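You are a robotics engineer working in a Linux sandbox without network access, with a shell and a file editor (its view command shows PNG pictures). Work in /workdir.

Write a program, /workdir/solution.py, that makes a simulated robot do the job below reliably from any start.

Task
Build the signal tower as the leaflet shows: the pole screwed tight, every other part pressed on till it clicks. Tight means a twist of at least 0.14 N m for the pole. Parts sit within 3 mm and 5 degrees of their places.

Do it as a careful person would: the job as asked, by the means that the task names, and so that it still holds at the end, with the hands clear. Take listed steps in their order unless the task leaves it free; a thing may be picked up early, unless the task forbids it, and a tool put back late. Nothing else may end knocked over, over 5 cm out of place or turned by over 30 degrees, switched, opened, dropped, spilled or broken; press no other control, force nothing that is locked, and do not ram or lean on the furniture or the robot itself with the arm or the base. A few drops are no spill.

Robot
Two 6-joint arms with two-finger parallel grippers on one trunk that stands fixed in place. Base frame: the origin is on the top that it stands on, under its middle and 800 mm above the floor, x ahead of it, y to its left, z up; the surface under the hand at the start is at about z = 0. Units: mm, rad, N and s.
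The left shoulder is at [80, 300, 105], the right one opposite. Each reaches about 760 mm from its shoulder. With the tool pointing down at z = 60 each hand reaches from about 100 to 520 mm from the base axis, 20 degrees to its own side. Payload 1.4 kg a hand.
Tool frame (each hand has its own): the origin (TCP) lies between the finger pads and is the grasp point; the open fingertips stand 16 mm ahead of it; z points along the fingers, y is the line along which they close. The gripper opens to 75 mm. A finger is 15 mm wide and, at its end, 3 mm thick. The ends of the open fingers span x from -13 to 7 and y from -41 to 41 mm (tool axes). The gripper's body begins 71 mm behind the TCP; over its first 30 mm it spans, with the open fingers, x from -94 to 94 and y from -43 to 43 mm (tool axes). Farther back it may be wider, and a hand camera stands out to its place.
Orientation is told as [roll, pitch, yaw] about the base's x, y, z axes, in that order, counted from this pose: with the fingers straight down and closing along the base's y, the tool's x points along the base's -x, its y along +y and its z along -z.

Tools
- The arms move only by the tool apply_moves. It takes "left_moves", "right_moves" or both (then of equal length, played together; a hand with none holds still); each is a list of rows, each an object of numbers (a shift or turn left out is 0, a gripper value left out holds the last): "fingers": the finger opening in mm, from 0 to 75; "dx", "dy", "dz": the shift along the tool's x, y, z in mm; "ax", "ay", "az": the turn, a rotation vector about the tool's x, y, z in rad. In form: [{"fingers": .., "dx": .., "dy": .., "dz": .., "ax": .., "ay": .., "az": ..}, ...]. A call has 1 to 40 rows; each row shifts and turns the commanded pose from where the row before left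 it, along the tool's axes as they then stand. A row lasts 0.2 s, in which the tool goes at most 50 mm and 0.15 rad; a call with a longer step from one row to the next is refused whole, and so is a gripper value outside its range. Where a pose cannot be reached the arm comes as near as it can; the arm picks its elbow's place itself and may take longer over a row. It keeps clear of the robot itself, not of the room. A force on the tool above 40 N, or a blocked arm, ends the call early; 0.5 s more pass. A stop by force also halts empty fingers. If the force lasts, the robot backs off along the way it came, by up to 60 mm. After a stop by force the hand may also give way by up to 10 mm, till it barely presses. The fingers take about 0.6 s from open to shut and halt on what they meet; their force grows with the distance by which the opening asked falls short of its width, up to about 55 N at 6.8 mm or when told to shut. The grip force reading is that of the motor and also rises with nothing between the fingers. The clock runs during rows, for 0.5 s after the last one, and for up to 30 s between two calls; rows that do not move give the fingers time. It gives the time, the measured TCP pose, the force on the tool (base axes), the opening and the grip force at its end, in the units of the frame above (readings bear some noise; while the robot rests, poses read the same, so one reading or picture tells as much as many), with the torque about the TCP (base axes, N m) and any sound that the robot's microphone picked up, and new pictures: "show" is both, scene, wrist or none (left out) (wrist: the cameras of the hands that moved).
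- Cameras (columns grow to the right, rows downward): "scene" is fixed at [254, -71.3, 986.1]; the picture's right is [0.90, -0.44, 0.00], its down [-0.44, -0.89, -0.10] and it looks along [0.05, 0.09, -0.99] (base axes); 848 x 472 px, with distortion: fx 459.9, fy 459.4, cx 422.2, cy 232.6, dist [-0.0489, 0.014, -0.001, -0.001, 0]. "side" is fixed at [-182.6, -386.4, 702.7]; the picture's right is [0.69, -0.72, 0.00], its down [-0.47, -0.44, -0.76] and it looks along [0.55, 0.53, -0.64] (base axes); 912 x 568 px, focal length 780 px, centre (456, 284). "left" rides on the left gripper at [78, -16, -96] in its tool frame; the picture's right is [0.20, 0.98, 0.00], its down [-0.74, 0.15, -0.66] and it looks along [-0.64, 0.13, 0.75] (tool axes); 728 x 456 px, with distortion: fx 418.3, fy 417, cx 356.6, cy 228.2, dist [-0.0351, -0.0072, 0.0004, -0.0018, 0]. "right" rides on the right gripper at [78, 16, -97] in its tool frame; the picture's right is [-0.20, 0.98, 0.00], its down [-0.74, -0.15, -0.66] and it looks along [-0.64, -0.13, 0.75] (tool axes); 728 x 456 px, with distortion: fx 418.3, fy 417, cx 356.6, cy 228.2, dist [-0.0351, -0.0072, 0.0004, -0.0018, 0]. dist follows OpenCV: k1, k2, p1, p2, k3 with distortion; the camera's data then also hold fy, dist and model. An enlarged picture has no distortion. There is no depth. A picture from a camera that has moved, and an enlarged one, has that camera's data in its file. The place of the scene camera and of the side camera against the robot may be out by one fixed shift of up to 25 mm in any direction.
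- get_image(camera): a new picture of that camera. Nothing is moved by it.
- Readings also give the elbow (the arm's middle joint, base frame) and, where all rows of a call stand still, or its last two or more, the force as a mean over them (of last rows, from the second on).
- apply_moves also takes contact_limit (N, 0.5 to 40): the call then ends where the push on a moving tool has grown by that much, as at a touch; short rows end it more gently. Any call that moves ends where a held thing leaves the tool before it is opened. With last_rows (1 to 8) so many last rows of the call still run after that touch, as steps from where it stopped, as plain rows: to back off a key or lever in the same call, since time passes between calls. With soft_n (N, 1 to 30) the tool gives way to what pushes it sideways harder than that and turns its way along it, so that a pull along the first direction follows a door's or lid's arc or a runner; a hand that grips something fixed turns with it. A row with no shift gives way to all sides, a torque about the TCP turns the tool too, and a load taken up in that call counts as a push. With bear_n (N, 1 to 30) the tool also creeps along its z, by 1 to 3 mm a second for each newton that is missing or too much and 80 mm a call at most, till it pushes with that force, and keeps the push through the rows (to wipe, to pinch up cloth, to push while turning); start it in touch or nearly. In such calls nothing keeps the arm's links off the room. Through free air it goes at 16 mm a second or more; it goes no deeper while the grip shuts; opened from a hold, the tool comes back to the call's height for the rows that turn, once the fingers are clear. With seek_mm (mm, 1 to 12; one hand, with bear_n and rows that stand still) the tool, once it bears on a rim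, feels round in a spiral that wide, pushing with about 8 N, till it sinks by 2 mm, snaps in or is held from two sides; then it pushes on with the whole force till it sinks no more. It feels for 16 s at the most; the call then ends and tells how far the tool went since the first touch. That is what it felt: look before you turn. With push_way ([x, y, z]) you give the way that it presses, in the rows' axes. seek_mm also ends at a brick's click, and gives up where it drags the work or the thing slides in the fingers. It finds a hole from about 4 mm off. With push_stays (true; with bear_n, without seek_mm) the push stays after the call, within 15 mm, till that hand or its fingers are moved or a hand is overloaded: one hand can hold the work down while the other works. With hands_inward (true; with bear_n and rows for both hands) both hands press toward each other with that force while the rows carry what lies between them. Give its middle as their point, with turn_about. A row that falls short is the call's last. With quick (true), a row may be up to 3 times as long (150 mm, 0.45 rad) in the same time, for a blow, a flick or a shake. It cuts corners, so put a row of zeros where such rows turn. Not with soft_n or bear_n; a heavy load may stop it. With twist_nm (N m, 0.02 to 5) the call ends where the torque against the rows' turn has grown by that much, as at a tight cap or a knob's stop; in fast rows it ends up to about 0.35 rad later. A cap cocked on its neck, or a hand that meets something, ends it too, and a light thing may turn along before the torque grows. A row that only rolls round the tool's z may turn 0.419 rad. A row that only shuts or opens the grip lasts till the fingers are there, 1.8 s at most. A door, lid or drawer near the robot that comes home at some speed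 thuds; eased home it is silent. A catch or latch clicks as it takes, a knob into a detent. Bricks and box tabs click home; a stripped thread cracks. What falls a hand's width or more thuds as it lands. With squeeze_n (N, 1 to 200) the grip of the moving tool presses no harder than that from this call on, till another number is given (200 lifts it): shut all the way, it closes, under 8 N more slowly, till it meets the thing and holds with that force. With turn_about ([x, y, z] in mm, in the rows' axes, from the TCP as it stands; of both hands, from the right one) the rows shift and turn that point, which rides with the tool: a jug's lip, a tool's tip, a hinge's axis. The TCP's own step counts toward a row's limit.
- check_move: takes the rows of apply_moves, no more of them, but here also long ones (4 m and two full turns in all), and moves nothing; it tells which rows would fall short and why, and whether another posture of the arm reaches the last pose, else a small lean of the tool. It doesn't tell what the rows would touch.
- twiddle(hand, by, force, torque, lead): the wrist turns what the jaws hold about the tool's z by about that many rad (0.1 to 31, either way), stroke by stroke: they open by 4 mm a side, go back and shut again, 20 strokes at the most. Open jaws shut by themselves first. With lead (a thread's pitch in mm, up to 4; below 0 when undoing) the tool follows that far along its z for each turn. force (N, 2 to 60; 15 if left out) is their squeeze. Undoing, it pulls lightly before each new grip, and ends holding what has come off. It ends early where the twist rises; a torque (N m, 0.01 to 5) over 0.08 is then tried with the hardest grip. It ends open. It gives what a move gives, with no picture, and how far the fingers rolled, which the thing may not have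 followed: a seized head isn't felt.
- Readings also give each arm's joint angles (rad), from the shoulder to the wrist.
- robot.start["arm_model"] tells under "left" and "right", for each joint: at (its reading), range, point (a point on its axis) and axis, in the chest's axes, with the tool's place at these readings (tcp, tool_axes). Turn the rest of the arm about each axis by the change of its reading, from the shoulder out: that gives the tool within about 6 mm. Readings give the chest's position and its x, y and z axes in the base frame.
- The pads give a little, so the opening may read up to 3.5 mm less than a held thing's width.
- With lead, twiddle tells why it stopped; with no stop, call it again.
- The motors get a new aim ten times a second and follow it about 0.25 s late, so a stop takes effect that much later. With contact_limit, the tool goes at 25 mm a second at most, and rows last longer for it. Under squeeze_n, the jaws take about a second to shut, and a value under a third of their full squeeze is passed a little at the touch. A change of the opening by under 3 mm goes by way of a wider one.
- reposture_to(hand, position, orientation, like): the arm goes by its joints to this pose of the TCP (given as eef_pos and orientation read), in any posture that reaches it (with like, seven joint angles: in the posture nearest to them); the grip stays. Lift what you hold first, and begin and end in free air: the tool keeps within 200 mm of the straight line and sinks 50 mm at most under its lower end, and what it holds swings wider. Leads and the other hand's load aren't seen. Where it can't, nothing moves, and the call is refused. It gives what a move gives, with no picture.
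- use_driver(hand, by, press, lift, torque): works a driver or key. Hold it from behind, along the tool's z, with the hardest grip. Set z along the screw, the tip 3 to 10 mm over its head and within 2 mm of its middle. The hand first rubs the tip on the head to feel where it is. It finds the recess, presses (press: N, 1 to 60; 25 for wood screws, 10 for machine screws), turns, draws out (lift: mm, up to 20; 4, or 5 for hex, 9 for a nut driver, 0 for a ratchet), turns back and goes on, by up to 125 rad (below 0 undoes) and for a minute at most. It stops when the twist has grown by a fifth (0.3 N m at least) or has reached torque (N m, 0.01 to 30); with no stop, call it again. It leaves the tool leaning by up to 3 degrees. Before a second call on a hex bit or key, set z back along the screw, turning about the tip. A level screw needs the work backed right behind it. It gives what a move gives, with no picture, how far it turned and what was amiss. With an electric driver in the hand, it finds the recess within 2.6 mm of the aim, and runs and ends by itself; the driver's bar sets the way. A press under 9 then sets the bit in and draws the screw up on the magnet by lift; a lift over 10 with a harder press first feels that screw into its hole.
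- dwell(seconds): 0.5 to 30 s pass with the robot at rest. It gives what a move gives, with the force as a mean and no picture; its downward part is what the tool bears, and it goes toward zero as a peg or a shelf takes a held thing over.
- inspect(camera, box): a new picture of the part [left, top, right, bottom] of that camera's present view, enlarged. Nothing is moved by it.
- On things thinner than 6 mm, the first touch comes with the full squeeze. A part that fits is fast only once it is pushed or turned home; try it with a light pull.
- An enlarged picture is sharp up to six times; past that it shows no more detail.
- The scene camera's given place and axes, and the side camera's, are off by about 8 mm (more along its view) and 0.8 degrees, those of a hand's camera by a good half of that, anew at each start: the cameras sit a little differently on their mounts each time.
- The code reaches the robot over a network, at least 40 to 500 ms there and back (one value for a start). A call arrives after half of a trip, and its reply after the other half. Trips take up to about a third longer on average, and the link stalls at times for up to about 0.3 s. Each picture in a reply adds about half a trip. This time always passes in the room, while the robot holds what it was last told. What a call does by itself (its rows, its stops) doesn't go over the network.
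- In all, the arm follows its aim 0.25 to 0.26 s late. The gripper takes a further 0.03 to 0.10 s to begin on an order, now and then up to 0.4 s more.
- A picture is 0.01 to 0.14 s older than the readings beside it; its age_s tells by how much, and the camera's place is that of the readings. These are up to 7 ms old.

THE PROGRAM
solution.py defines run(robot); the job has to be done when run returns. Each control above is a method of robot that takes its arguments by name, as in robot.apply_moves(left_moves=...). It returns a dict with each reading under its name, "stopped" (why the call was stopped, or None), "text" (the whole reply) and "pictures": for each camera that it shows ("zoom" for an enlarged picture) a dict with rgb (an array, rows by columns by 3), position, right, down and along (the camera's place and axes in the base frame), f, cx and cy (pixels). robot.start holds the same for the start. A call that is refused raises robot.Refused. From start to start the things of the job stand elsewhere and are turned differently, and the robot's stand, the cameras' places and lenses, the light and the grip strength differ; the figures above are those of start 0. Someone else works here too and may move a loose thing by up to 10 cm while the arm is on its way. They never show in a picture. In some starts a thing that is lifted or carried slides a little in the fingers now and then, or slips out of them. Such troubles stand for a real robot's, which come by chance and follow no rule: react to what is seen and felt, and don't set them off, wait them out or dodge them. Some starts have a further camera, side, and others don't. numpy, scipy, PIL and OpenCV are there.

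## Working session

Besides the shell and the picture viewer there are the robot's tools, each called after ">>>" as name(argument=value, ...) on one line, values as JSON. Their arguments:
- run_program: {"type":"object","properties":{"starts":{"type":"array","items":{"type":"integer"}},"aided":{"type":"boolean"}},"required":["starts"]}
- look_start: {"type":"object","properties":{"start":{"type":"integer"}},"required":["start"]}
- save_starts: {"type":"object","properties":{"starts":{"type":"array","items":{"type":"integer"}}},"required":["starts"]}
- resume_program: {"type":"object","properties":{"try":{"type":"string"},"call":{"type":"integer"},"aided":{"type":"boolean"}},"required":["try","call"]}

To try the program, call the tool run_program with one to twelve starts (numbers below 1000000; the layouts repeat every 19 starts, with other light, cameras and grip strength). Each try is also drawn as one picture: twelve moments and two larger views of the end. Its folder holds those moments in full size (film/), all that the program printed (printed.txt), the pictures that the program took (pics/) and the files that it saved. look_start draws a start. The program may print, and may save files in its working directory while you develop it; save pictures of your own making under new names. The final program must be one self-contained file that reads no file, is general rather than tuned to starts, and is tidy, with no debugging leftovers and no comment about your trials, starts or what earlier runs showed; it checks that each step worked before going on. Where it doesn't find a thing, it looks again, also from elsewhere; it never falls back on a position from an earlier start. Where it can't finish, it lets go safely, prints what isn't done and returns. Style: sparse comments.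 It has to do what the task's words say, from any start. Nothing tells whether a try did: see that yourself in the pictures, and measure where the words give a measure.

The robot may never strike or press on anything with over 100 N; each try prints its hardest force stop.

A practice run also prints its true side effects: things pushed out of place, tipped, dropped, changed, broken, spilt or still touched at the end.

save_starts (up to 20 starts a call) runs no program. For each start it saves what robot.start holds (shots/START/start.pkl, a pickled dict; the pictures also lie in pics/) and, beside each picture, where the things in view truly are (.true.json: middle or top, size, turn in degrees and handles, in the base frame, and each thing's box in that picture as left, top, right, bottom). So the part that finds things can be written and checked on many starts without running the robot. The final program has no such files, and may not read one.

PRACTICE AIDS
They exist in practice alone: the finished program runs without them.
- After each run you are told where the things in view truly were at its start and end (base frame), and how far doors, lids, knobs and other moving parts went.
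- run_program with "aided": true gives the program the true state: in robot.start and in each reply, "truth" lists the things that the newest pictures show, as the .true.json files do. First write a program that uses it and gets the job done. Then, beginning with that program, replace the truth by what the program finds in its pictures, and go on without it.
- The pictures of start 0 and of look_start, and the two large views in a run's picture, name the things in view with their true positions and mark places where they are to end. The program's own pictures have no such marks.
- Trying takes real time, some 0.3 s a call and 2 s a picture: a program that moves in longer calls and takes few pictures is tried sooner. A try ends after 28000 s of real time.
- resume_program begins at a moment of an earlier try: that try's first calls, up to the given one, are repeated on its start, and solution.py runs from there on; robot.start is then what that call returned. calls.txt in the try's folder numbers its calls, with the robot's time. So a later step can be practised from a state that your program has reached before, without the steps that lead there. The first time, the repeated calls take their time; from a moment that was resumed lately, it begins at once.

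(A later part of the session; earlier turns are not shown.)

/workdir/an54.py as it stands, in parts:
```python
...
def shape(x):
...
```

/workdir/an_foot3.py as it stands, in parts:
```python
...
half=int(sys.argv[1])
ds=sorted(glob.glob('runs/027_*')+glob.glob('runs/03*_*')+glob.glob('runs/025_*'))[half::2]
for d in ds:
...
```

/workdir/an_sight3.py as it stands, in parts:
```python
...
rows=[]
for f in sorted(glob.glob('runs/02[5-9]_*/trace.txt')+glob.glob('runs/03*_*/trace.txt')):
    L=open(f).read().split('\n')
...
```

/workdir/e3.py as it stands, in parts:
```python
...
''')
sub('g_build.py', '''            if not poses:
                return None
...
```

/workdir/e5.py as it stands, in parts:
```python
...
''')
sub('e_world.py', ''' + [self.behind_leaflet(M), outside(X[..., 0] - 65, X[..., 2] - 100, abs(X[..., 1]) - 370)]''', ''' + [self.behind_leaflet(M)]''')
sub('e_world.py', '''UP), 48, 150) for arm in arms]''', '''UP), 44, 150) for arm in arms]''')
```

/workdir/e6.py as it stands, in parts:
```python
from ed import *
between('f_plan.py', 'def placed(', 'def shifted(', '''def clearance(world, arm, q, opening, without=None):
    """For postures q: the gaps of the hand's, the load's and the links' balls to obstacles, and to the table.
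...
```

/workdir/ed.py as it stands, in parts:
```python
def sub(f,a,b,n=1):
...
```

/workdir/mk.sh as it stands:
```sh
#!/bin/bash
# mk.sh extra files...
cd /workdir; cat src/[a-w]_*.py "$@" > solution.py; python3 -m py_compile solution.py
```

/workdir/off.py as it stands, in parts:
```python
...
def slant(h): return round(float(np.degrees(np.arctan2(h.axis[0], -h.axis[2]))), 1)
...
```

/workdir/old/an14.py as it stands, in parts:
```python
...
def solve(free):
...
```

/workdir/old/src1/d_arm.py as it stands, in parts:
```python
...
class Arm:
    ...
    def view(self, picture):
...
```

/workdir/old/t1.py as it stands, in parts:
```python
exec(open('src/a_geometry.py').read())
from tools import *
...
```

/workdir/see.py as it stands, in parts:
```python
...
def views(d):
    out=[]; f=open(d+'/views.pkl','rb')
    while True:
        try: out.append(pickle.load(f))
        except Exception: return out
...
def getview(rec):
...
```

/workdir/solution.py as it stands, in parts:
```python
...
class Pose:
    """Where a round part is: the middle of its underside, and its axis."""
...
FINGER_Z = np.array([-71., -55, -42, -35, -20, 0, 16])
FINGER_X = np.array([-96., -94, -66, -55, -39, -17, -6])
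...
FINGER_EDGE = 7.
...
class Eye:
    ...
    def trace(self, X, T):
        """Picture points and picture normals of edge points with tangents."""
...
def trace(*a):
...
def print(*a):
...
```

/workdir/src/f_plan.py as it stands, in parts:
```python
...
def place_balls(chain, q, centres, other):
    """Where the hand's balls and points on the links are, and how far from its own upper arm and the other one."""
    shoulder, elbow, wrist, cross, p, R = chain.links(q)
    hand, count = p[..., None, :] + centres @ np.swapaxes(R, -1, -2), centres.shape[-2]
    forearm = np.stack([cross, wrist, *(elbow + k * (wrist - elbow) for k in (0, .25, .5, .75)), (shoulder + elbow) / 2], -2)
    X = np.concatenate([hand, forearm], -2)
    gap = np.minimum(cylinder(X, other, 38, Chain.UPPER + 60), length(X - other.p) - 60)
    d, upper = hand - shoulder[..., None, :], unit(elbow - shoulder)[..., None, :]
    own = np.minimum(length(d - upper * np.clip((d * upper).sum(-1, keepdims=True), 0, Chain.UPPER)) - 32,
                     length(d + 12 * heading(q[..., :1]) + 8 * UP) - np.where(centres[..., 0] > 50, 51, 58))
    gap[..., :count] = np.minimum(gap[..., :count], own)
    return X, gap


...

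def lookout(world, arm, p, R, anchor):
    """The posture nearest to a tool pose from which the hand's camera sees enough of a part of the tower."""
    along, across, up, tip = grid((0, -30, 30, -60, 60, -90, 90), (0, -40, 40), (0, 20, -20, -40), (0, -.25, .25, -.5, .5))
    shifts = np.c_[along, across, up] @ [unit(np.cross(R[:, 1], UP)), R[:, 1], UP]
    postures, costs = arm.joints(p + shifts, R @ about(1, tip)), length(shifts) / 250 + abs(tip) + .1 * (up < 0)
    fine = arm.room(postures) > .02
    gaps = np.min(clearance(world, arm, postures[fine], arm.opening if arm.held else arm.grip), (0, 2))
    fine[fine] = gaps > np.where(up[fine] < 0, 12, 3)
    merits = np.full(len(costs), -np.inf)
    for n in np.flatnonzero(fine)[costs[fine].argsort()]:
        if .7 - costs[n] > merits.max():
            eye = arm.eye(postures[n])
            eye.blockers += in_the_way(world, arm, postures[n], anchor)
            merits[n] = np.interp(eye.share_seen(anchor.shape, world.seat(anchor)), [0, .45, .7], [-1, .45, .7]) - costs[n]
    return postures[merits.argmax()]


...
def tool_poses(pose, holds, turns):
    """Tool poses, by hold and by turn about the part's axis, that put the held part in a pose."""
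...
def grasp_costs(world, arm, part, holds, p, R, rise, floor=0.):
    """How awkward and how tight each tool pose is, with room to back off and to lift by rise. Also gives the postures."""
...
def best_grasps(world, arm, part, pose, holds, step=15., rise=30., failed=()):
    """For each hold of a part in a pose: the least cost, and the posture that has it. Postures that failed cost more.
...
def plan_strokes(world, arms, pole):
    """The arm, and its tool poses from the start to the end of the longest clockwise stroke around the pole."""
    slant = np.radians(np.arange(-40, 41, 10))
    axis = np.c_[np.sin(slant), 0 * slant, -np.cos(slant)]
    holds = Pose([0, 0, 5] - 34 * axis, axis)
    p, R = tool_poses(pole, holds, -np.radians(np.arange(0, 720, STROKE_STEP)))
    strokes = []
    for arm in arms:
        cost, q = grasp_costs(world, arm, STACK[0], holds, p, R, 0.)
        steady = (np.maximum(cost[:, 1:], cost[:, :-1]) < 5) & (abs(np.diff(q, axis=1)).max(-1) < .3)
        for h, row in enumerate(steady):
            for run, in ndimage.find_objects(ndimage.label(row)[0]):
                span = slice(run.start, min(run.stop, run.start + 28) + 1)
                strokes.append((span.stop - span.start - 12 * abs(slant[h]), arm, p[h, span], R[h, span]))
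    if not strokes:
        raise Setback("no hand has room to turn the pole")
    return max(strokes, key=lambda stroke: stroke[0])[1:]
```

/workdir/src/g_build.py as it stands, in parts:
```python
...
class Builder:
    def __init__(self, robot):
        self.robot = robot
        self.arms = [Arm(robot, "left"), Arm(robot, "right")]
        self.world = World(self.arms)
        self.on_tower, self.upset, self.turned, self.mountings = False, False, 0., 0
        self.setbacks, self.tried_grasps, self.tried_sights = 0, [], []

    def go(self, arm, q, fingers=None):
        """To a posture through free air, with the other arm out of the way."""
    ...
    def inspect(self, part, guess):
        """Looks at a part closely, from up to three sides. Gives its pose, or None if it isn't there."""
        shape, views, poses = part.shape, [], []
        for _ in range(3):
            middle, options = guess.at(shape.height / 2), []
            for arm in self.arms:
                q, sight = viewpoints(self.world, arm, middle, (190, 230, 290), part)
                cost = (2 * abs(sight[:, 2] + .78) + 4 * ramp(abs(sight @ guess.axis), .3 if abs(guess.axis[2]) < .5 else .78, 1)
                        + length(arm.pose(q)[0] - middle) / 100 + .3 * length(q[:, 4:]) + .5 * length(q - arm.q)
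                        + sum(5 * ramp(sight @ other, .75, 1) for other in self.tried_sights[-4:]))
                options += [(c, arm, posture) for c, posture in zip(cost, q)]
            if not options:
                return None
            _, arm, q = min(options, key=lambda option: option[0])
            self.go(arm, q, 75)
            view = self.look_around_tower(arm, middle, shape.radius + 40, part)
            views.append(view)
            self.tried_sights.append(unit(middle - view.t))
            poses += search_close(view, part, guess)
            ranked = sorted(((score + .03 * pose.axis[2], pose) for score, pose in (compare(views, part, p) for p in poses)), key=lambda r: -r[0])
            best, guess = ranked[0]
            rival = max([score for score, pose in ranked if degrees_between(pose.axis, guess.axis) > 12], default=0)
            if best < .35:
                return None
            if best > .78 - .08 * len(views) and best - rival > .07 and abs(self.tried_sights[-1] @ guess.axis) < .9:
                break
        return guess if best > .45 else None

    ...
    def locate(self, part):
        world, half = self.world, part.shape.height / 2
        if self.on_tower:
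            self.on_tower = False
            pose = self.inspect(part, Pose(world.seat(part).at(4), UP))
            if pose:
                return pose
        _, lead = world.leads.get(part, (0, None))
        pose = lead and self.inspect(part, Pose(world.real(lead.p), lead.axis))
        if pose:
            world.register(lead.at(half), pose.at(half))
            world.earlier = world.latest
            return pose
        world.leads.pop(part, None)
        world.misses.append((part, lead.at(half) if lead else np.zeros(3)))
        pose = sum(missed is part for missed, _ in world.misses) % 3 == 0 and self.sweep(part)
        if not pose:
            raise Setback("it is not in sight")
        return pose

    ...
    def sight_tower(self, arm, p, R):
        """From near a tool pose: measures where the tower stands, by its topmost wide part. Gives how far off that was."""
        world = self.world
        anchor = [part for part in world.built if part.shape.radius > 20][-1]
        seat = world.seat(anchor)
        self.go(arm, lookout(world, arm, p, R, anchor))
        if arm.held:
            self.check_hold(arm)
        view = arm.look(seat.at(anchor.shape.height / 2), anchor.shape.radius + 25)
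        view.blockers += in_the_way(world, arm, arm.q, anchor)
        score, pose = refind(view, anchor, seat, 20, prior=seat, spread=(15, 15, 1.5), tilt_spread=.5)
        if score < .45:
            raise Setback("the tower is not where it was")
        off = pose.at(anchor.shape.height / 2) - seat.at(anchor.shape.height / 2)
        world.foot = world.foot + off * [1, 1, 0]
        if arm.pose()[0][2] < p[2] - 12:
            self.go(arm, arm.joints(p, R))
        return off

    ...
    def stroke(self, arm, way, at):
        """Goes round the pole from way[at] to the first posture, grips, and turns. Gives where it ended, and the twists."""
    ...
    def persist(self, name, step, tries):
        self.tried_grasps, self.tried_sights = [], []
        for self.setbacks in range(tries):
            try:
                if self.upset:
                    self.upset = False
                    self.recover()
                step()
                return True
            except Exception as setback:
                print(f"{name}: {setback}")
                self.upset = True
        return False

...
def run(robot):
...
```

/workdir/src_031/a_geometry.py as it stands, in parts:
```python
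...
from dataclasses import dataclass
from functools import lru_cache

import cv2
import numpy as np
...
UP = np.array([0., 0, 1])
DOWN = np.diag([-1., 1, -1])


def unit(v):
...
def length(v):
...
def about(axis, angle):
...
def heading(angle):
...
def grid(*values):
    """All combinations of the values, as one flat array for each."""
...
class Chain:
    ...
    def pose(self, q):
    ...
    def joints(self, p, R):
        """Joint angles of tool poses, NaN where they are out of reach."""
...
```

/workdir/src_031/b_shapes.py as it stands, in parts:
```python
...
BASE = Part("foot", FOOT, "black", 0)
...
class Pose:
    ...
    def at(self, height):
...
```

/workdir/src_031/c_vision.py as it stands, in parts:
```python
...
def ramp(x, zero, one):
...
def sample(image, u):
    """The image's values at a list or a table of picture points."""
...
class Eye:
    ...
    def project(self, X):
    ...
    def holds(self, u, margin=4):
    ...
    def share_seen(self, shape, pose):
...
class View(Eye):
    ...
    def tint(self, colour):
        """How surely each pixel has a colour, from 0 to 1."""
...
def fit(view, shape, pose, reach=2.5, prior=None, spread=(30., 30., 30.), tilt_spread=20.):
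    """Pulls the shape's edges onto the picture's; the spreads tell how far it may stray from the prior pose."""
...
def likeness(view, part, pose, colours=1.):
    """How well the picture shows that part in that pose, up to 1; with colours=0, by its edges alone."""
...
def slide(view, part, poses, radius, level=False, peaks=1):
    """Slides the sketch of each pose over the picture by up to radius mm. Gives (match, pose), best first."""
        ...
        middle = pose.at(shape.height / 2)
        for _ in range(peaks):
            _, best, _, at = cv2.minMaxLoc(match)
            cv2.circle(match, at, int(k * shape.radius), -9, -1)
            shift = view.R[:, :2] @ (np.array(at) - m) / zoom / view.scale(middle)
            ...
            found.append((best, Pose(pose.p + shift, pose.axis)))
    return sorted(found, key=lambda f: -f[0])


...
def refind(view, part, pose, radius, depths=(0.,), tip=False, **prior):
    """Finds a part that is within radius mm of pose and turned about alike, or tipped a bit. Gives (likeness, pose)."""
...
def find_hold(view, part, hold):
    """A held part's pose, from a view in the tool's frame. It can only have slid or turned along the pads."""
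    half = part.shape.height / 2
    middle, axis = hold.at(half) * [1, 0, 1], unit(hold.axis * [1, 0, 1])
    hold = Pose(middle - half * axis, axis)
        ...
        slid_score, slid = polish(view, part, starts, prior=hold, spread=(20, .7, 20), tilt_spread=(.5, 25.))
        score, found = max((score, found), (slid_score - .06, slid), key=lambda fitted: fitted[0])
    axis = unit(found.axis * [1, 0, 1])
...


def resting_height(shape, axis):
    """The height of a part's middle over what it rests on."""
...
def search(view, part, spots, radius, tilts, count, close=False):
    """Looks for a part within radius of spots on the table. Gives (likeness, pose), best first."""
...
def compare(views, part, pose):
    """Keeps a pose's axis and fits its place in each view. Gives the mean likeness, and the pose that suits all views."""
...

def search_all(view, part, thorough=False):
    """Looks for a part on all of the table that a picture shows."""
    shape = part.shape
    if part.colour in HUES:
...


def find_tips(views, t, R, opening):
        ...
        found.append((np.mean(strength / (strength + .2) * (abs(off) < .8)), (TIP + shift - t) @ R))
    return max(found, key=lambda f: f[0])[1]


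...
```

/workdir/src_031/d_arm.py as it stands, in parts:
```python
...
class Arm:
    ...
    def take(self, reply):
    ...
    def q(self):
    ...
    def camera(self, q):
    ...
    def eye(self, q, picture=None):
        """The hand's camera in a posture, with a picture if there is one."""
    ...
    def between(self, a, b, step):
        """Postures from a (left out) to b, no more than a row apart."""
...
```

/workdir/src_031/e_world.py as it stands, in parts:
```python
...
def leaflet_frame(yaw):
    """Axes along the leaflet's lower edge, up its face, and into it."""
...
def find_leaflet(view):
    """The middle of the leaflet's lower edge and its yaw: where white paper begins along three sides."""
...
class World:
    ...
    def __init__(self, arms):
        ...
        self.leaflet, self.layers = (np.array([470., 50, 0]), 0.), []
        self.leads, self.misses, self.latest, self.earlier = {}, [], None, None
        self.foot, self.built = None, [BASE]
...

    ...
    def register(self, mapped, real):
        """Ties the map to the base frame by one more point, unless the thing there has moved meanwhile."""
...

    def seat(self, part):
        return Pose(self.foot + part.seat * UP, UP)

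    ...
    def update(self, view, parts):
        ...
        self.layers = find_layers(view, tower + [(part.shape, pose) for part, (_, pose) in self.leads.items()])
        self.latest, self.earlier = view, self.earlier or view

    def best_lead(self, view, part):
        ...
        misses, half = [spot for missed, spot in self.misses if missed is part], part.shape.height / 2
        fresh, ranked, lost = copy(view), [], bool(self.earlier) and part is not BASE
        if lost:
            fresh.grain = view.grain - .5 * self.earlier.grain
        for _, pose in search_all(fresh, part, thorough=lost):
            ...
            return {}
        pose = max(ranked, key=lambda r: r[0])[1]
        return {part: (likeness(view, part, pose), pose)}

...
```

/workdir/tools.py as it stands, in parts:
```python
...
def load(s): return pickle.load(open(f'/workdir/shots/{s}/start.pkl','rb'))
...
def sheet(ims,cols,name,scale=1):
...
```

View /workdir/v/see.png

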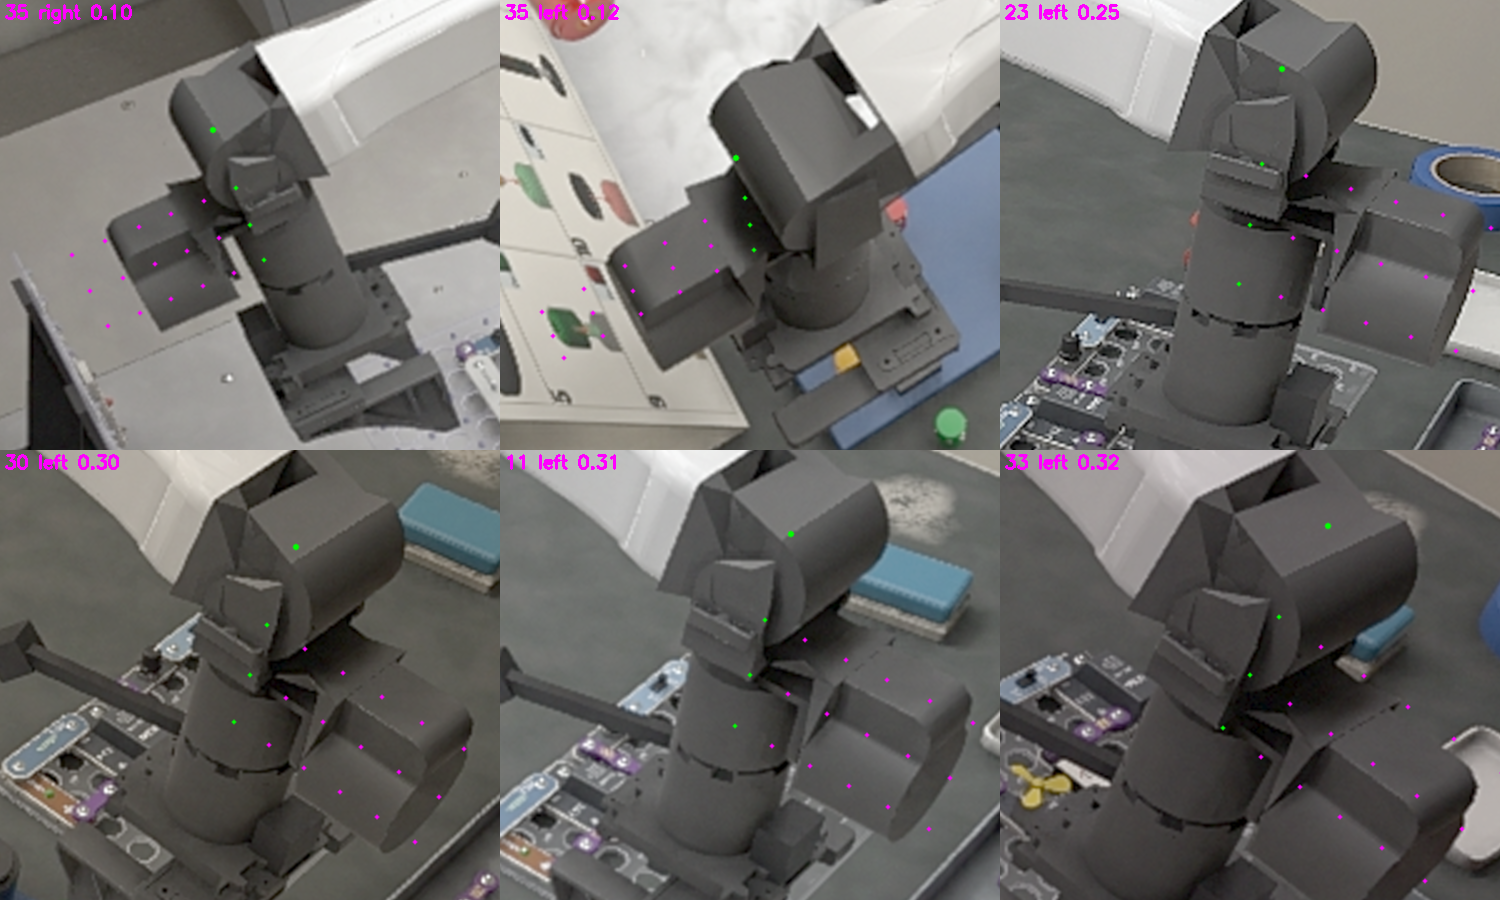

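```bash
cd /workdir && export OMP_NUM_THREADS=1 OPENBLAS_NUM_THREADS=1 && cat > /tmp/e.py <<'EOF'
from ed import *
sub('f_plan.py','''    forearm = np.stack([cross, wrist, *(elbow + k * (wrist - elbow) for k in (0, .25, .5, .75)), (shoulder + elbow) / 2], -2)
    X = np.concatenate([hand, forearm], -2)
''','''    motor = cross + 55 * np.cross(heading(q[..., 0] + np.pi / 2), unit(wrist - cross))
    links = [motor, cross, *(elbow + k * (wrist - elbow) for k in np.linspace(0, 1, 5)), (shoulder + elbow) / 2]
    X = np.concatenate([hand, np.stack(links, -2)], -2)
''')
EOF
python /tmp/e.py; cat an_plans.py; f(){ sed -n "$2p" runs/031_start$1/trace.txt | sed -E 's/ +/ /g; s/\[ /[/g; s/ \]/]/g' | cut -c1-${W:-200}; }; f 44 60,125 | grep -v "^ #"; echo; f 44 307,345 | grep -v "^ #"
```

```text
from an_plan3 import *
import time
for k in sys.argv[1:]:
    w,arms,V=calibrated(k); print(k,'foot',w.foot.round())
    for n,part in enumerate(STACK):
        w.built=[BASE]+STACK[:n]
        if part in w.leads:
            pose=w.leads[part][1]; half=part.shape.height/2
            if pose.tilt>70:
                ax=unit(pose.axis*[1,1,0]); m=pose.at(half); on=w.away(m[None])[0][1][0]<0; m[2]=part.shape.radius+12*on; pose=Pose(m-half*ax,ax)
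            show_plan(w,arms,part,Pose(w.real(pose.p),pose.axis))
!!!! putting on the pole: TEST DROP at [269. 7. 121.]
 survey view 34 17s foot [240.9 -17.4 0.] leaflet [489. -8. 0.] gain (1+0.018j)
 terminal unit 0.67 [281 163] 1 | green lamp 0.61 [257 316] 71 | green lens 0.82 [426 -89] 1 | yellow lamp 0.85 [289 229] 1 | yellow lens 0.89 [402 51] 1 | red lamp 0.79 [186 146] 2 | red lens 0.77 [3
 view 35 search pole 2.8s [(0.39, 47), (0.33, 54), (0.3, 54), (0.29, 26), (0.24, 23)]
 view 35 refind pole 1.0s [7.4 -10.1 -8.8] turned 16.8 edges 0.11 like 0.11
 view 36 search pole 3.0s [(0.39, 55), (0.39, 48), (0.37, 56), (0.37, 54), (0.34, 48)]
 view 36 refind pole 1.6s [-15.1 34.2 11.] turned 7.9 edges 0.11 like 0.11
 inspect pole None truth (array([278., 123., 13.]), 90)
 view 37 search pole 3.6s [(0.64, 89), (0.64, 89), (0.49, 85), (0.44, 22), (0.43, 88)]
 view 37 refind pole 0.9s [1.9 -0.3 -5.8] turned 1.0 edges 0.64 like 0.64
 view 38 search pole 3.0s [(0.52, 71), (0.5, 90), (0.5, 49), (0.48, 89), (0.47, 49)]
 view 38 refind pole 1.0s [3. 1.9 3.5] turned 1.6 edges 0.62 like 0.62
 inspect pole (array([282.1, 125. , 15.3]), 89, array([3.2, 1.4, -4.])) truth (array([278., 123., 13.]), 90)
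 plan FORCED endwise pole right 0.06092237446447007 [62. 43. 66. 59. 10. 35.]
 view 39 refind pole 0.8s [3.1 0.9 2.3] turned 1.4 edges 0.68 like 0.68
 view 39 refind pole 1.5s [3.1 0.7 2.6] turned 1.4 edges 0.68 like 0.68
 view 39 hold [0. 0. 0.] slant -83.1 -> -83.1 y -31.0 edges 0.68
 view 40 search pole 2.5s [(0.72, 88), (0.72, 88), (0.72, 88), (0.53, 94), (0.51, 89)]
 view 40 refind pole 0.7s [5.1 2.9 0.8] turned 2.1 edges 0.72 like 0.72
 inspect pole (array([324.7, 82.7, 13.9]), 88, array([4.7, 2.7, 1.6])) truth (array([315., 82., 13.]), 90)
 plan pole 2.6s left slant 50.0 [-27.1 0. 35.9] q [-25. 5. 128. 19. -31. -21.] pick [1.4] mount [3.4] None
 view 41 refind pole 0.8s [-5.5 1. -0.6] turned 1.5 edges 0.35 like 0.28
 view 41 refind pole 1.4s [-0.4 -6.4 -7.5] turned 9.4 edges 0.35 like 0.35
!!!! putting on the pole: it is no longer there
 survey view 42 17s foot [240.9 -17.4 0.] leaflet [489. -8. 0.] gain (1+0.015j)
 terminal unit 0.67 [284 165] 1 | green lamp 0.61 [261 318] 71 | green lens 0.82 [429 -88] 1 | yellow lamp 0.85 [292 231] 1 | yellow lens 0.89 [405 52] 1 | red lamp 0.79 [189 148] 2 | red lens 0.77 [3
 view 43 search pole 4.3s [(0.62, 90), (0.62, 90), (0.62, 89), (0.48, 64), (0.46, 17)]
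 view 43 refind pole 1.1s [2.8 -1.4 -11.2] turned 11.0 edges 0.40 like 0.40
 view 44 search pole 2.5s [(0.67, 90), (0.67, 90), (0.51, 51), (0.46, 20), (0.45, 44)]
 view 44 refind pole 1.0s [-0.9 0.7 -0.] turned 0.3 edges 0.67 like 0.67
 inspect pole (array([318.5, 83.2, 13.8]), 90, array([-0.3, -1.7, -6.2])) truth (array([315., 82., 13.]), 90)
 plan pole 7.8s left slant 70.0 [-26.3 0. 19.6] q [-38. 12. 115. 35. -8. -22.] pick [0.] mount [195.2] ('staging', array([375.5, -66.8, 12.3]), array([-0.5, 0.9, 0.]))
 view 45 refind pole 0.5s [1.7 0.1 -0.2] turned 0.5 edges 0.79 like 0.79

!!!! putting on the terminal unit: TEST DROP at [280. 164. 77.]
 survey view 58 25s foot [241.9 -14.1 0.] leaflet [489. -8. 0.] gain (0.999+0.018j)
 green lamp 0.61 [257 314] 71 | green lens 0.82 [426 -90] 1 | yellow lamp 0.85 [289 227] 1 | yellow lens 0.89 [403 49] 1 | red lamp 0.79 [187 144] 2 | red lens 0.77 [304 -189] 1 | top cover 0.90 [196 
 view 59 search terminal unit 5.6s [(0.22, 72), (0.21, 55), (0.19, 77), (0.16, 68), (0.16, 68)]
 view 59 refind terminal unit 2.7s [11.4 23.7 -80.5] turned 4.4 edges 0.28 like -0.07
 inspect terminal unit None truth (array([277., 161., 31.]), 0)
 view 60 search terminal unit 4.8s [(0.49, 124), (0.45, 178), (0.34, 59), (0.3, 175), (0.23, 36)]
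 view 60 refind terminal unit 2.1s [4.3 13.5 -12.7] turned 11.0 edges 0.51 like 0.47
 view 61 search terminal unit 3.8s [(0.47, 172), (0.37, 175), (0.37, 31), (0.22, 44), (0.22, 44)]
 view 61 refind terminal unit 2.2s [-7.5 -13.8 2.1] turned 36.4 edges 0.52 like 0.48
 view 62 search terminal unit 3.7s [(0.51, 127), (0.48, 172), (0.42, 176), (0.3, 91), (0.23, 42)]
 view 62 refind terminal unit 1.5s [-3.2 -13.9 -9.8] turned 7.5 edges 0.57 like 0.52
 inspect terminal unit None truth (array([277., 161., 31.]), 0)
!!!! putting on the terminal unit: it is not in sight
 survey view 63 22s foot [241.9 -14.1 0.] leaflet [489. -8. 0.] gain (0.999+0.018j)
 green lamp 0.61 [257 314] 71 | green lens 0.82 [426 -90] 1 | yellow lamp 0.85 [289 227] 1 | yellow lens 0.89 [403 49] 1 | red lamp 0.79 [187 144] 2 | red lens 0.77 [304 -189] 1 | top cover 0.90 [196 
 view 64 search terminal unit 3.1s [(0.81, 0), (0.81, 0), (0.45, 179), (0.44, 168), (0.28, 99)]
 view 64 refind terminal unit 1.3s [0.4 0.7 5.9] turned 0.9 edges 0.81 like 0.77
 inspect terminal unit (array([280.7, 162.9, 31.2]), 0, array([0.2, 0.5, 5.9])) truth (array([277., 161., 31.]), 0)
 plan terminal unit 1.7s right slant -20.0 [5.8 0. 21.] q [65. 45. 62. 53. -0. -1.] pick [0.] mount [0.2] None
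 view 65 refind terminal unit 0.8s [4.8 0.7 4.4] turned 0.2 edges 0.85 like 0.83
```

```bash
cd /workdir && export OMP_NUM_THREADS=1 OPENBLAS_NUM_THREADS=1; cat > /tmp/e.py <<'EOF'
from ed import *
sub('e_world.py','''    def seat(self, part):''','''    def confirm(self, part, pose):
        """A part is where its lead said. The top view's other edges are kept, to tell what is new should it get lost."""
        middle = self.leads[part][1].at(part.shape.height / 2)
        self.register(middle, pose.at(part.shape.height / 2))
        self.earlier = cv2.circle(self.latest.grain.copy(), np.int32(self.latest.project(middle)).tolist(), 45, 0, -1)

    def seat(self, part):''')
sub('e_world.py','''        self.latest, self.earlier = view, self.earlier or view
''','''        self.latest = view
        if self.earlier is None:
            self.earlier = view.grain
''')
sub('e_world.py','bool(self.earlier) and part is not BASE','self.earlier is not None and part is not BASE')
sub('e_world.py','self.earlier.grain','self.earlier')
sub('g_build.py','''            world.register(lead.at(half), pose.at(half))
            world.earlier = world.latest
''','''            world.confirm(part, pose)
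''')
sub('f_plan.py','def lookout(world, arm, p, R, anchor):','def lookout(world, arm, p, R, anchor, tried):')
sub('f_plan.py','''    postures, costs = arm.joints(p + shifts, R @ about(1, tip)), length(shifts) / 250 + abs(tip) + .1 * (up < 0)
''','''    postures = arm.joints(p + shifts, R @ about(1, tip))
    costs = length(shifts) / 250 + abs(tip) + .1 * (up < 0) + sum(.3 * (length(p + shifts - spot) < 35) for spot in tried)
''')
sub('g_build.py','''        self.go(arm, lookout(world, arm, p, R, anchor))
''','''        self.go(arm, lookout(world, arm, p, R, anchor, self.tried_lookouts))
        self.tried_lookouts.append(arm.pose()[0])
''')
sub('g_build.py','''        self.setbacks, self.tried_grasps, self.tried_sights = 0, [], []
''','''        self.setbacks, self.tried_grasps, self.tried_sights, self.tried_lookouts = 0, [], [], []
''')
sub('g_build.py','''        self.tried_grasps, self.tried_sights = [], []
        for self''','''        self.tried_grasps, self.tried_sights, self.tried_lookouts = [], [], []
        for self''')
sub('f_plan.py','''            for run, in ndimage.find_objects(ndimage.label(row)[0]):
                span = slice(run.start, min(run.stop, run.start + 28) + 1)
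                strokes.append((span.stop - span.start - 12 * abs(slant[h]), arm, p[h, span], R[h, span]))
''','''            for stretch, in ndimage.find_objects(ndimage.label(row)[0]):
                arc = slice(stretch.start, min(stretch.stop, stretch.start + 28) + 1)
                strokes.append((arc.stop - arc.start - 12 * abs(slant[h]), arm, p[h, arc], R[h, arc]))
''')
EOF
python /tmp/e.py; ./mk.sh; awk 'length>125 {print FILENAME": "FNR": "length}' src/[a-w]_*.py | wc -l; awk 'length>125 {print FILENAME":"FNR": "$0}' src/[a-w]_*.py
cat > an_x.py <<'EOF'
from see import *
ims=[]
for d in sorted(glob.glob('runs/03*_*')+glob.glob('runs/025_*')+glob.glob('runs/027_start[12468]')):
    f=open(d+'/views.pkl','rb'); v=getview(pickle.load(f)); p,yaw=find_leaflet(v); F=leaflet_frame(yaw)
    s,u=np.meshgrid(np.arange(210,-210,-1.15),np.arange(270,0,-1.8)); im=sample(v.rgb,v.project(p+s[...,None]*F[:,0]+u[...,None]*F[:,1])); cv2.putText(im,d[9:],(4,14),0,.5,(255,0,255),2); ims.append(im)
sheet(ims,4,'/workdir/v/see.png',1)
EOF
python an_x.py
```

```text
18
src/c_vision.py:189:     return score + colours * sum(weight * sample(view.tint(colour), at).mean() - max(weight, 0) for colour, weight, at in faces)
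src/c_vision.py:237:             starts = [Pose(pose.at(half) + size * (.5 * random.normal(size=3) + 2 * random.normal() * sight) - half * axis, axis)]
src/c_vision.py:319:     found = search(view, part, [middle - resting_height(part.shape, guess.axis) * UP], 32, (0, 20, 45, 70, 90, 180), 5, close=True)
src/c_vision.py:328:     fits = [max((fit(view, part.shape, start, spread=(8, 8, 8), tilt_spread=.5) for start in (pose, slide(view, part, [pose], 10)[0][1])),
src/c_vision.py:333:     return np.mean([likeness(view, part, other) for view, other in zip(views, fits)]), Pose(middle - half * pose.axis, pose.axis)
src/d_arm.py:136:         self.take(self.robot.reposture_to(hand=self.name, position=p.tolist(), like=list(self.reply[self.name + "_joint angles"]),
src/d_arm.py:166:         return [(t + C @ (p * [1, 1, arm.zoom]), C @ R) for arm, read, p, R in sightings for t, C in [arm.camera(read + arm.offsets)]]
src/e_world.py:137:         return [(part.shape, pose) for part, (_, pose) in self.leads.items() if part is not without and part not in self.built]
src/e_world.py:155:             if pose is None or (likeness(view, part, pose) < score - .2 and view.share_seen(part.shape, pose) > .9) or part is BASE:
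src/f_plan.py:181:     cost, q = grasp_costs(world, arm, part, holds, *tool_poses(pose, holds, np.radians(np.arange(0, 360, step))), rise, floor)
src/f_plan.py:195:     tips = np.minimum(*(((corner - holds.p) * holds.axis).sum(-1) for corner in ([FINGER_EDGE, 0, 16], [FINGER_X[-1], 0, 16])))
src/g_build.py:9: HOPS = np.vstack([np.zeros(3), 2.7 * heading(np.radians([0, 180, 60, 240, 120, 300])), 5 * heading(np.arange(10) * 1.9), np.zeros(3)])
src/g_build.py:95:                 cost = (2 * abs(sight[:, 2] + .78) + 4 * ramp(abs(sight @ guess.axis), .3 if abs(guess.axis[2]) < .5 else .78, 1)
src/g_build.py:107:             ranked = sorted(((score + .03 * pose.axis[2], pose) for score, pose in (compare(views, part, p) for p in poses)), key=lambda r: -r[0])
src/g_build.py:119:         spots = [world.foot + [20, 90, 0], world.foot + [20, -90, 0], *np.transpose(grid((400., 220.), (500, 280, 60, -160, -380), [0]))]
src/g_build.py:165:             other_score, other = refind(view, part, pose, 16, (-8, 0, 8), tip=True, prior=pose, spread=(8, 8, 8), tilt_spread=10.)
src/g_build.py:214:         cost, q, pose = min(((*best_grasps(self.world, arm, part, pose, hold), pose) for pose in poses), key=lambda o: o[0][0])
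src/g_build.py:301:         """Lowers the part to the tool pose p, R. Where it lands on a rim, which is entry mm higher, it hops to a spot nearby."""
```

View /workdir/v/see.png

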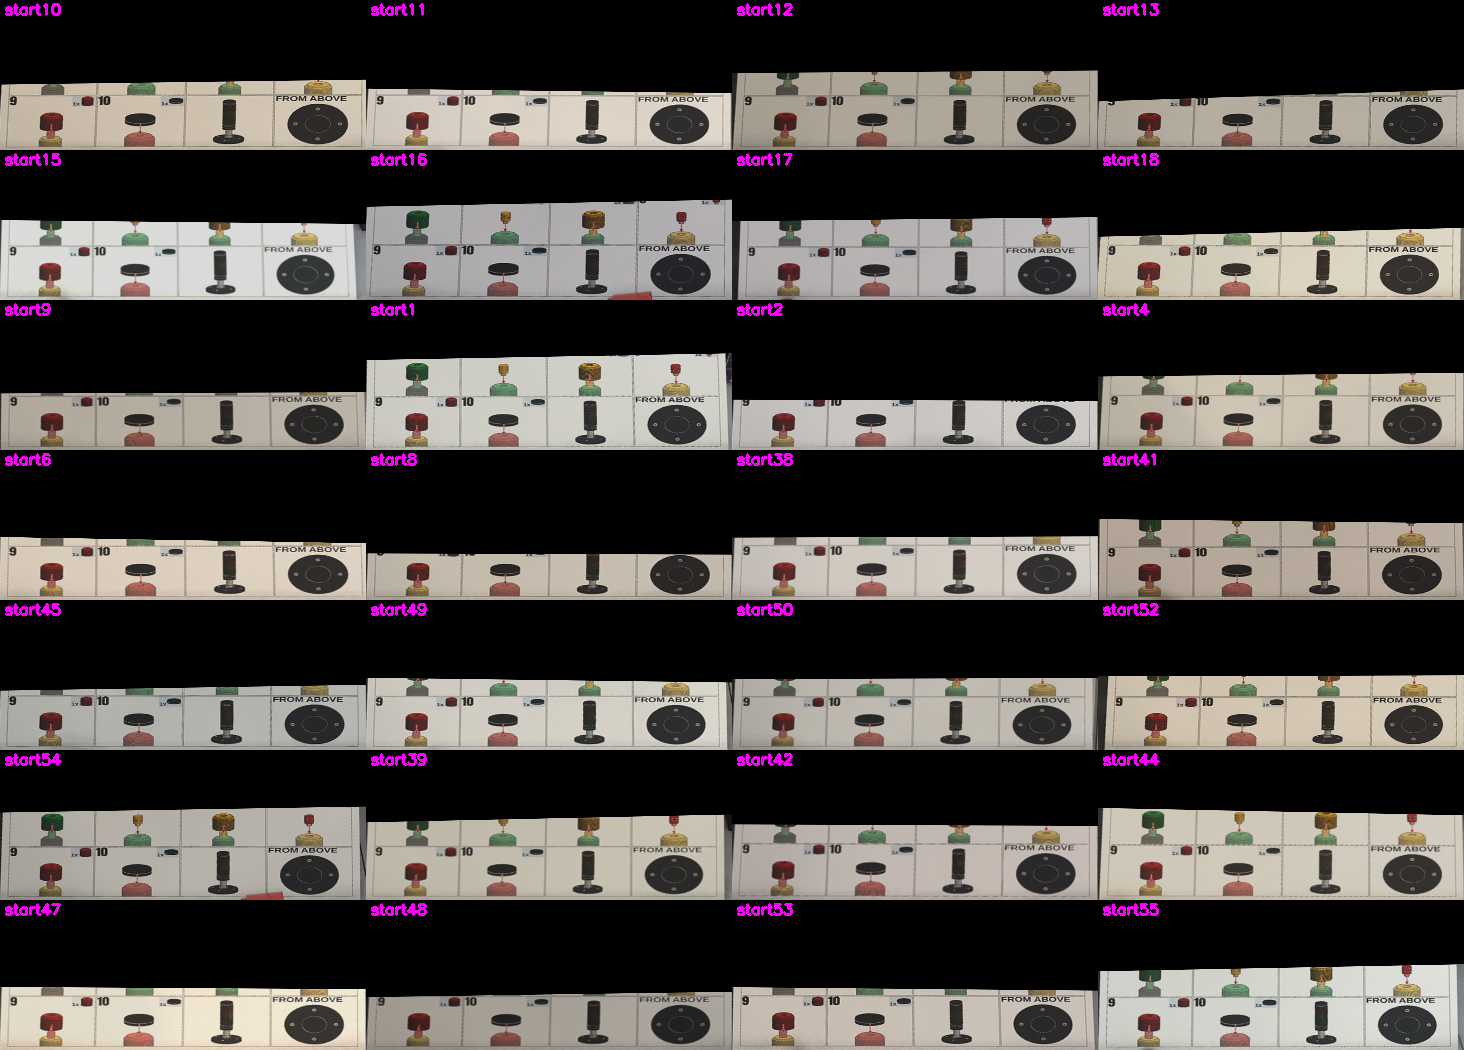

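```bash
cd /workdir && export OMP_NUM_THREADS=1 OPENBLAS_NUM_THREADS=1 && cat > /tmp/e.py <<'EOF'
from ed import *
sub('c_vision.py','''    return score + colours * sum(weight * sample(view.tint(colour), at).mean() - max(weight, 0) for colour, weight, at in faces)
''','''    shortfall = sum(max(weight, 0) - weight * sample(view.tint(colour), at).mean() for colour, weight, at in faces)
    return score - colours * shortfall
''')
sub('c_vision.py','''            starts = [Pose(pose.at(half) + size * (.5 * random.normal(size=3) + 2 * random.normal() * sight) - half * axis, axis)]
''','''            shift = size * (.5 * random.normal(size=3) + 2 * random.normal() * sight)
            starts = [Pose(pose.at(half) + shift - half * axis, axis)]
''')
sub('c_vision.py','''    found = search(view, part, [middle - resting_height(part.shape, guess.axis) * UP], 32, (0, 20, 45, 70, 90, 180), 5, close=True)
''','''    spot = middle - resting_height(part.shape, guess.axis) * UP
    found = search(view, part, [spot], 32, (0, 20, 45, 70, 90, 180), 5, close=True)
''')
between('c_vision.py','''    half = part.shape.height / 2
    fits = [max((fit(view''','''

def search_all''','''    def refit(view):
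        starts = pose, slide(view, part, [pose], 10)[0][1]
        fits = [fit(view, part.shape, start, spread=(8, 8, 8), tilt_spread=.5) for start in starts]
        return max(((likeness(view, part, other), other.at(half)) for other in fits), key=FIRST)

    half = part.shape.height / 2
    scores, middles = zip(*map(refit, views))
    sights = [unit(middle - view.t) for view, middle in zip(views, middles)]
    weights = [np.eye(3) - .9 * np.outer(sight, sight) for sight in sights]
    middle = np.linalg.solve(sum(weights), sum(weight @ middle for weight, middle in zip(weights, middles)))
    return np.mean(scores), Pose(middle - half * pose.axis, pose.axis)
''')
sub('a_geometry.py','from functools import lru_cache\n','from functools import lru_cache\nfrom operator import itemgetter\n')
sub('a_geometry.py','DOWN = np.diag([-1., 1, -1])\n','DOWN = np.diag([-1., 1, -1])\nFIRST = itemgetter(0)\n')
sub('c_vision.py','key=lambda fitted: fitted[0])','key=FIRST)')
sub('c_vision.py','key=lambda f: f[0])','key=FIRST)')
sub('c_vision.py','key=lambda f: -f[0])','key=FIRST, reverse=True)',2)
sub('e_world.py','key=lambda r: r[0])','key=FIRST)')
sub('f_plan.py','key=lambda stroke: stroke[0])','key=FIRST)')
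sub('g_build.py','key=lambda option: option[0])','key=FIRST)',2)
sub('d_arm.py','''        self.take(self.robot.reposture_to(hand=self.name, position=p.tolist(), like=list(self.reply[self.name + "_joint angles"]),
                                          orientation=Rotation.from_matrix(R @ DOWN).as_euler("xyz").tolist()))
''','''        angles, like = Rotation.from_matrix(R @ DOWN).as_euler("xyz"), list(self.reply[self.name + "_joint angles"])
        self.take(self.robot.reposture_to(hand=self.name, position=p.tolist(), orientation=angles.tolist(), like=like))
''')
sub('d_arm.py','''        return [(t + C @ (p * [1, 1, arm.zoom]), C @ R) for arm, read, p, R in sightings for t, C in [arm.camera(read + arm.offsets)]]
''','''        return [(t + C @ (p * [1, 1, arm.zoom]), C @ R)
                for arm, read, p, R in sightings for t, C in [arm.camera(read + arm.offsets)]]
''')
sub('e_world.py','''        return [(part.shape, pose) for part, (_, pose) in self.leads.items() if part is not without and part not in self.built]
''','''        return [(part.shape, pose) for part, (_, pose) in self.leads.items() if part not in [without, *self.built]]
''')
sub('e_world.py','''            if pose is None or (likeness(view, part, pose) < score - .2 and view.share_seen(part.shape, pose) > .9) or part is BASE:
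''','''            gone = pose is None or (likeness(view, part, pose) < score - .2 and view.share_seen(part.shape, pose) > .9)
            if gone or part is BASE:
''')
sub('f_plan.py','''    cost, q = grasp_costs(world, arm, part, holds, *tool_poses(pose, holds, np.radians(np.arange(0, 360, step))), rise, floor)
''','''    p, R = tool_poses(pose, holds, np.radians(np.arange(0, 360, step)))
    cost, q = grasp_costs(world, arm, part, holds, p, R, rise, floor)
''')
sub('f_plan.py','''    tips = np.minimum(*(((corner - holds.p) * holds.axis).sum(-1) for corner in ([FINGER_EDGE, 0, 16], [FINGER_X[-1], 0, 16])))
''','''    tips = np.minimum(*((([x, 0, FINGER_Z[-1]] - holds.p) * holds.axis).sum(-1) for x in (FINGER_EDGE, FINGER_X[-1])))
''')
sub('g_build.py','''HOPS = np.vstack([np.zeros(3), 2.7 * heading(np.radians([0, 180, 60, 240, 120, 300])), 5 * heading(np.arange(10) * 1.9), np.zeros(3)])
''','''HOPS = np.vstack([np.zeros(3), 2.7 * heading(np.radians([0, 180, 60, 240, 120, 300])),
                  5 * heading(np.arange(10) * 1.9), np.zeros(3)])
''')
sub('g_build.py','''            middle, options = guess.at(shape.height / 2), []
''','''            middle, options, too_axial = guess.at(shape.height / 2), [], .3 if abs(guess.axis[2]) < .5 else .78
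''')
sub('g_build.py','ramp(abs(sight @ guess.axis), .3 if abs(guess.axis[2]) < .5 else .78, 1)','ramp(abs(sight @ guess.axis), too_axial, 1)')
sub('g_build.py','''            ranked = sorted(((score + .03 * pose.axis[2], pose) for score, pose in (compare(views, part, p) for p in poses)), key=lambda r: -r[0])
            best, guess = ranked[0]
''','''            ranked = [(score + .03 * pose.axis[2], pose) for score, pose in (compare(views, part, p) for p in poses)]
            best, guess = max(ranked, key=FIRST)
''')
sub('g_build.py','''        spots = [world.foot + [20, 90, 0], world.foot + [20, -90, 0], *np.transpose(grid((400., 220.), (500, 280, 60, -160, -380), [0]))]
        for spot in spots:
''','''        everywhere = np.transpose(grid((400., 220.), (500, 280, 60, -160, -380), [0]))
        for spot in [world.foot + [20, 90, 0], world.foot + [20, -90, 0], *everywhere]:
''')
sub('g_build.py','''            other_score, other = refind(view, part, pose, 16, (-8, 0, 8), tip=True, prior=pose, spread=(8, 8, 8), tilt_spread=10.)
''','''            other_score, other = refind(view, part, pose, 16, (-8, 0, 8), tip=True,
                                        prior=pose, spread=(8, 8, 8), tilt_spread=10.)
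''')
sub('g_build.py','''        cost, q, pose = min(((*best_grasps(self.world, arm, part, pose, hold), pose) for pose in poses), key=lambda o: o[0][0])
''','''        cost, q, pose = min(((*best_grasps(self.world, arm, part, pose, hold), pose) for pose in poses), key=FIRST)
''')
sub('g_build.py','''"""Lowers the part to the tool pose p, R. Where it lands on a rim, which is entry mm higher, it hops to a spot nearby."""''','''"""Lowers the part to the tool pose p, R. If it lands on the rim, entry mm higher, it hops to a spot nearby."""''')
EOF
python /tmp/e.py; ./mk.sh; awk 'length>125 {print FILENAME":"FNR": "$0}' src/[a-w]_*.py; grep -n "key=" solution.py | cut -c1-160
(python an_plans.py 25_9 25_10 25_11 25_12 25_13 25_15 25_17 25_18 27_16 > p0.txt 2>&1 &); python an_plans.py 27_1 27_2 27_4 27_5 27_6 27_8 30_38 30_41 30_45 30_52 > p1.txt 2>&1; sleep 5; cat p0.txt p1.txt | wc -l; cat p0.txt p1.txt | python -c "
import sys,re
for l in sys.stdin:
    m=re.search(r'pick \[(.*?)\] mount \[(.*?)\]',l)
    if not m or float(m.group(1))>3 or float(m.group(2))>6: print(re.sub(' +',' ',l.strip())[:170])"
```

```text
470:    return sorted(found, key=FIRST, reverse=True)
510:        score, found = max((score, found), (slid_score - .06, slid), key=FIRST)
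551:    for _, start in sorted(starts, key=lambda s: -s[0] - .05 * s[1].axis[2]):
558:    return sorted(((likeness(view, part, pose) + .04 * pose.axis[2], pose) for pose in poses), key=FIRST, reverse=True)
576:        return max(((likeness(view, part, other), other.at(half)) for other in fits), key=FIRST)
615:    return max(found, key=FIRST)[1]
1003:        pose = max(ranked, key=FIRST)[1]
1244:    cost, staging = min(plans, key=lambda plan: plan[0].min())
1267:    return max(strokes, key=FIRST)[1:]
1296:        for arm in sorted(self.arms, key=lambda arm: -arm.pose()[0][2]):
1369:            _, arm, q = min(options, key=FIRST)
1376:            best, guess = max(ranked, key=FIRST)
1392:                _, arm, q = min(options, key=FIRST)
1483:        cost, q, pose = min(((*best_grasps(self.world, arm, part, pose, hold), pose) for pose in poses), key=FIRST)
189
25_9 foot [279. 17. 0.]
pole [178. 170. 12.] 90 left slant 90.0 [-28. 0. 10.] q [-35. -6. 135. 52. -0. 30.] pick [0.04] mount [inf] ('staging', array([215.5 , 126.85, 12.35]), array([-0.5 , -0.8
green lamp [548. 253. 8.] 90 left slant -130.0 [13.49 0. 1.86] q [ -2. 30. 98. 14. -12. -15.] pick [1.09] mount [inf] ('staging', array([200. , 115.5 , 8.45]), array([-0.
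yellow lens [ 195. -121. 24.] 90 right slant 80.0 [-22.65 0. 8.99] q [ 52. -7. 133. 44. 1. 5.] pick [0.] mount [inf] ('staging', array([212. , 120.78, 24.5 ]), array([-0.
25_10 foot [387. 25. 0.]
pole [174. 201. 12.] 90 left slant 90.0 [-28. 0. 10.] q [-29. -17. 142. 54. 0. 36.] pick [0.06] mount [inf] ('staging', array([346.85, 104.5 , 12.35]), array([-0.87, 0.5 
25_11 foot [323. 33. 0.]
yellow lamp [483. 239. 20.] 90 left slant 180.0 [ 2. -15.5 11.5] q [ -7. 35. 77. 65. -15. -81.] pick [0.5] mount [inf] ('staging', array([192.25, 93.42, 8.45]), array([ 0
25_12 foot [388. 138. 0.]
25_13 foot [310. 42. 0.]
25_15 foot [386. 10. 0.]
25_17 foot [293. 27. 0.]
red lamp [461. 165. 8.] 90 left slant -120.0 [20.19 0. 1. ] q [-21. 20. 107. 25. 12. 21.] pick [0.52] mount [inf] ('staging', array([192.25, -46.58, 8.45]), array([ 0.5 ,
25_18 foot [257. 107. 0.]
green lamp [148. 215. 8.] 90 left slant -60.0 [18.78 -0. 23.5 ] q [ 16. -10. 151. 61. -21. 42.] pick [5.56] mount [1.11] None
27_16 foot [229. 38. 0.]
pole [137. 280. 12.] 90 left slant 100.0 [-39.42 -0. 4.9 ] q [-23. -16. 146. 65. 10. 25.] pick [34.84] mount [inf] ('staging', array([415.5 , 126.85, 12.35]), array([-0.5
yellow lens [ 152. -223. 24.] 90 left slant 110.0 [-21.61 0. -2.87] q [-71. 39. 81. 39. -14. 108.] pick [1.12] mount [inf] ('staging', array([388. , 79.22, 24.5 ]), array
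27_1 foot [277. 13. 0.]
27_2 foot [450. 74. 0.]
27_4 foot [361. 126. 0.]
pole [470. 193. 12.] 90 left slant -100.0 [27.57 0. 5.14] q [-16. 35. 81. 61. -9. -68.] pick [0.22] mount [inf] ('staging', array([295.5 , 46.85, 12.35]), array([-0.5 , -
27_5 foot [227. 76. 0.]
27_6 foot [241. -16. 0.]
27_8 foot [241. 43. 0.]
30_38 foot [423. 96. 0.]
30_41 foot [253. -2. 0.]
30_45 foot [293. 73. 0.]
30_52 foot [279. 14. 0.]
```

```bash
cd /workdir && ./mk.sh && cp -r src src_032 && grep -c "TEST\|trace(" solution.py; wc solution.py
```

```text
4
 1707 11438 87236 solution.py
```

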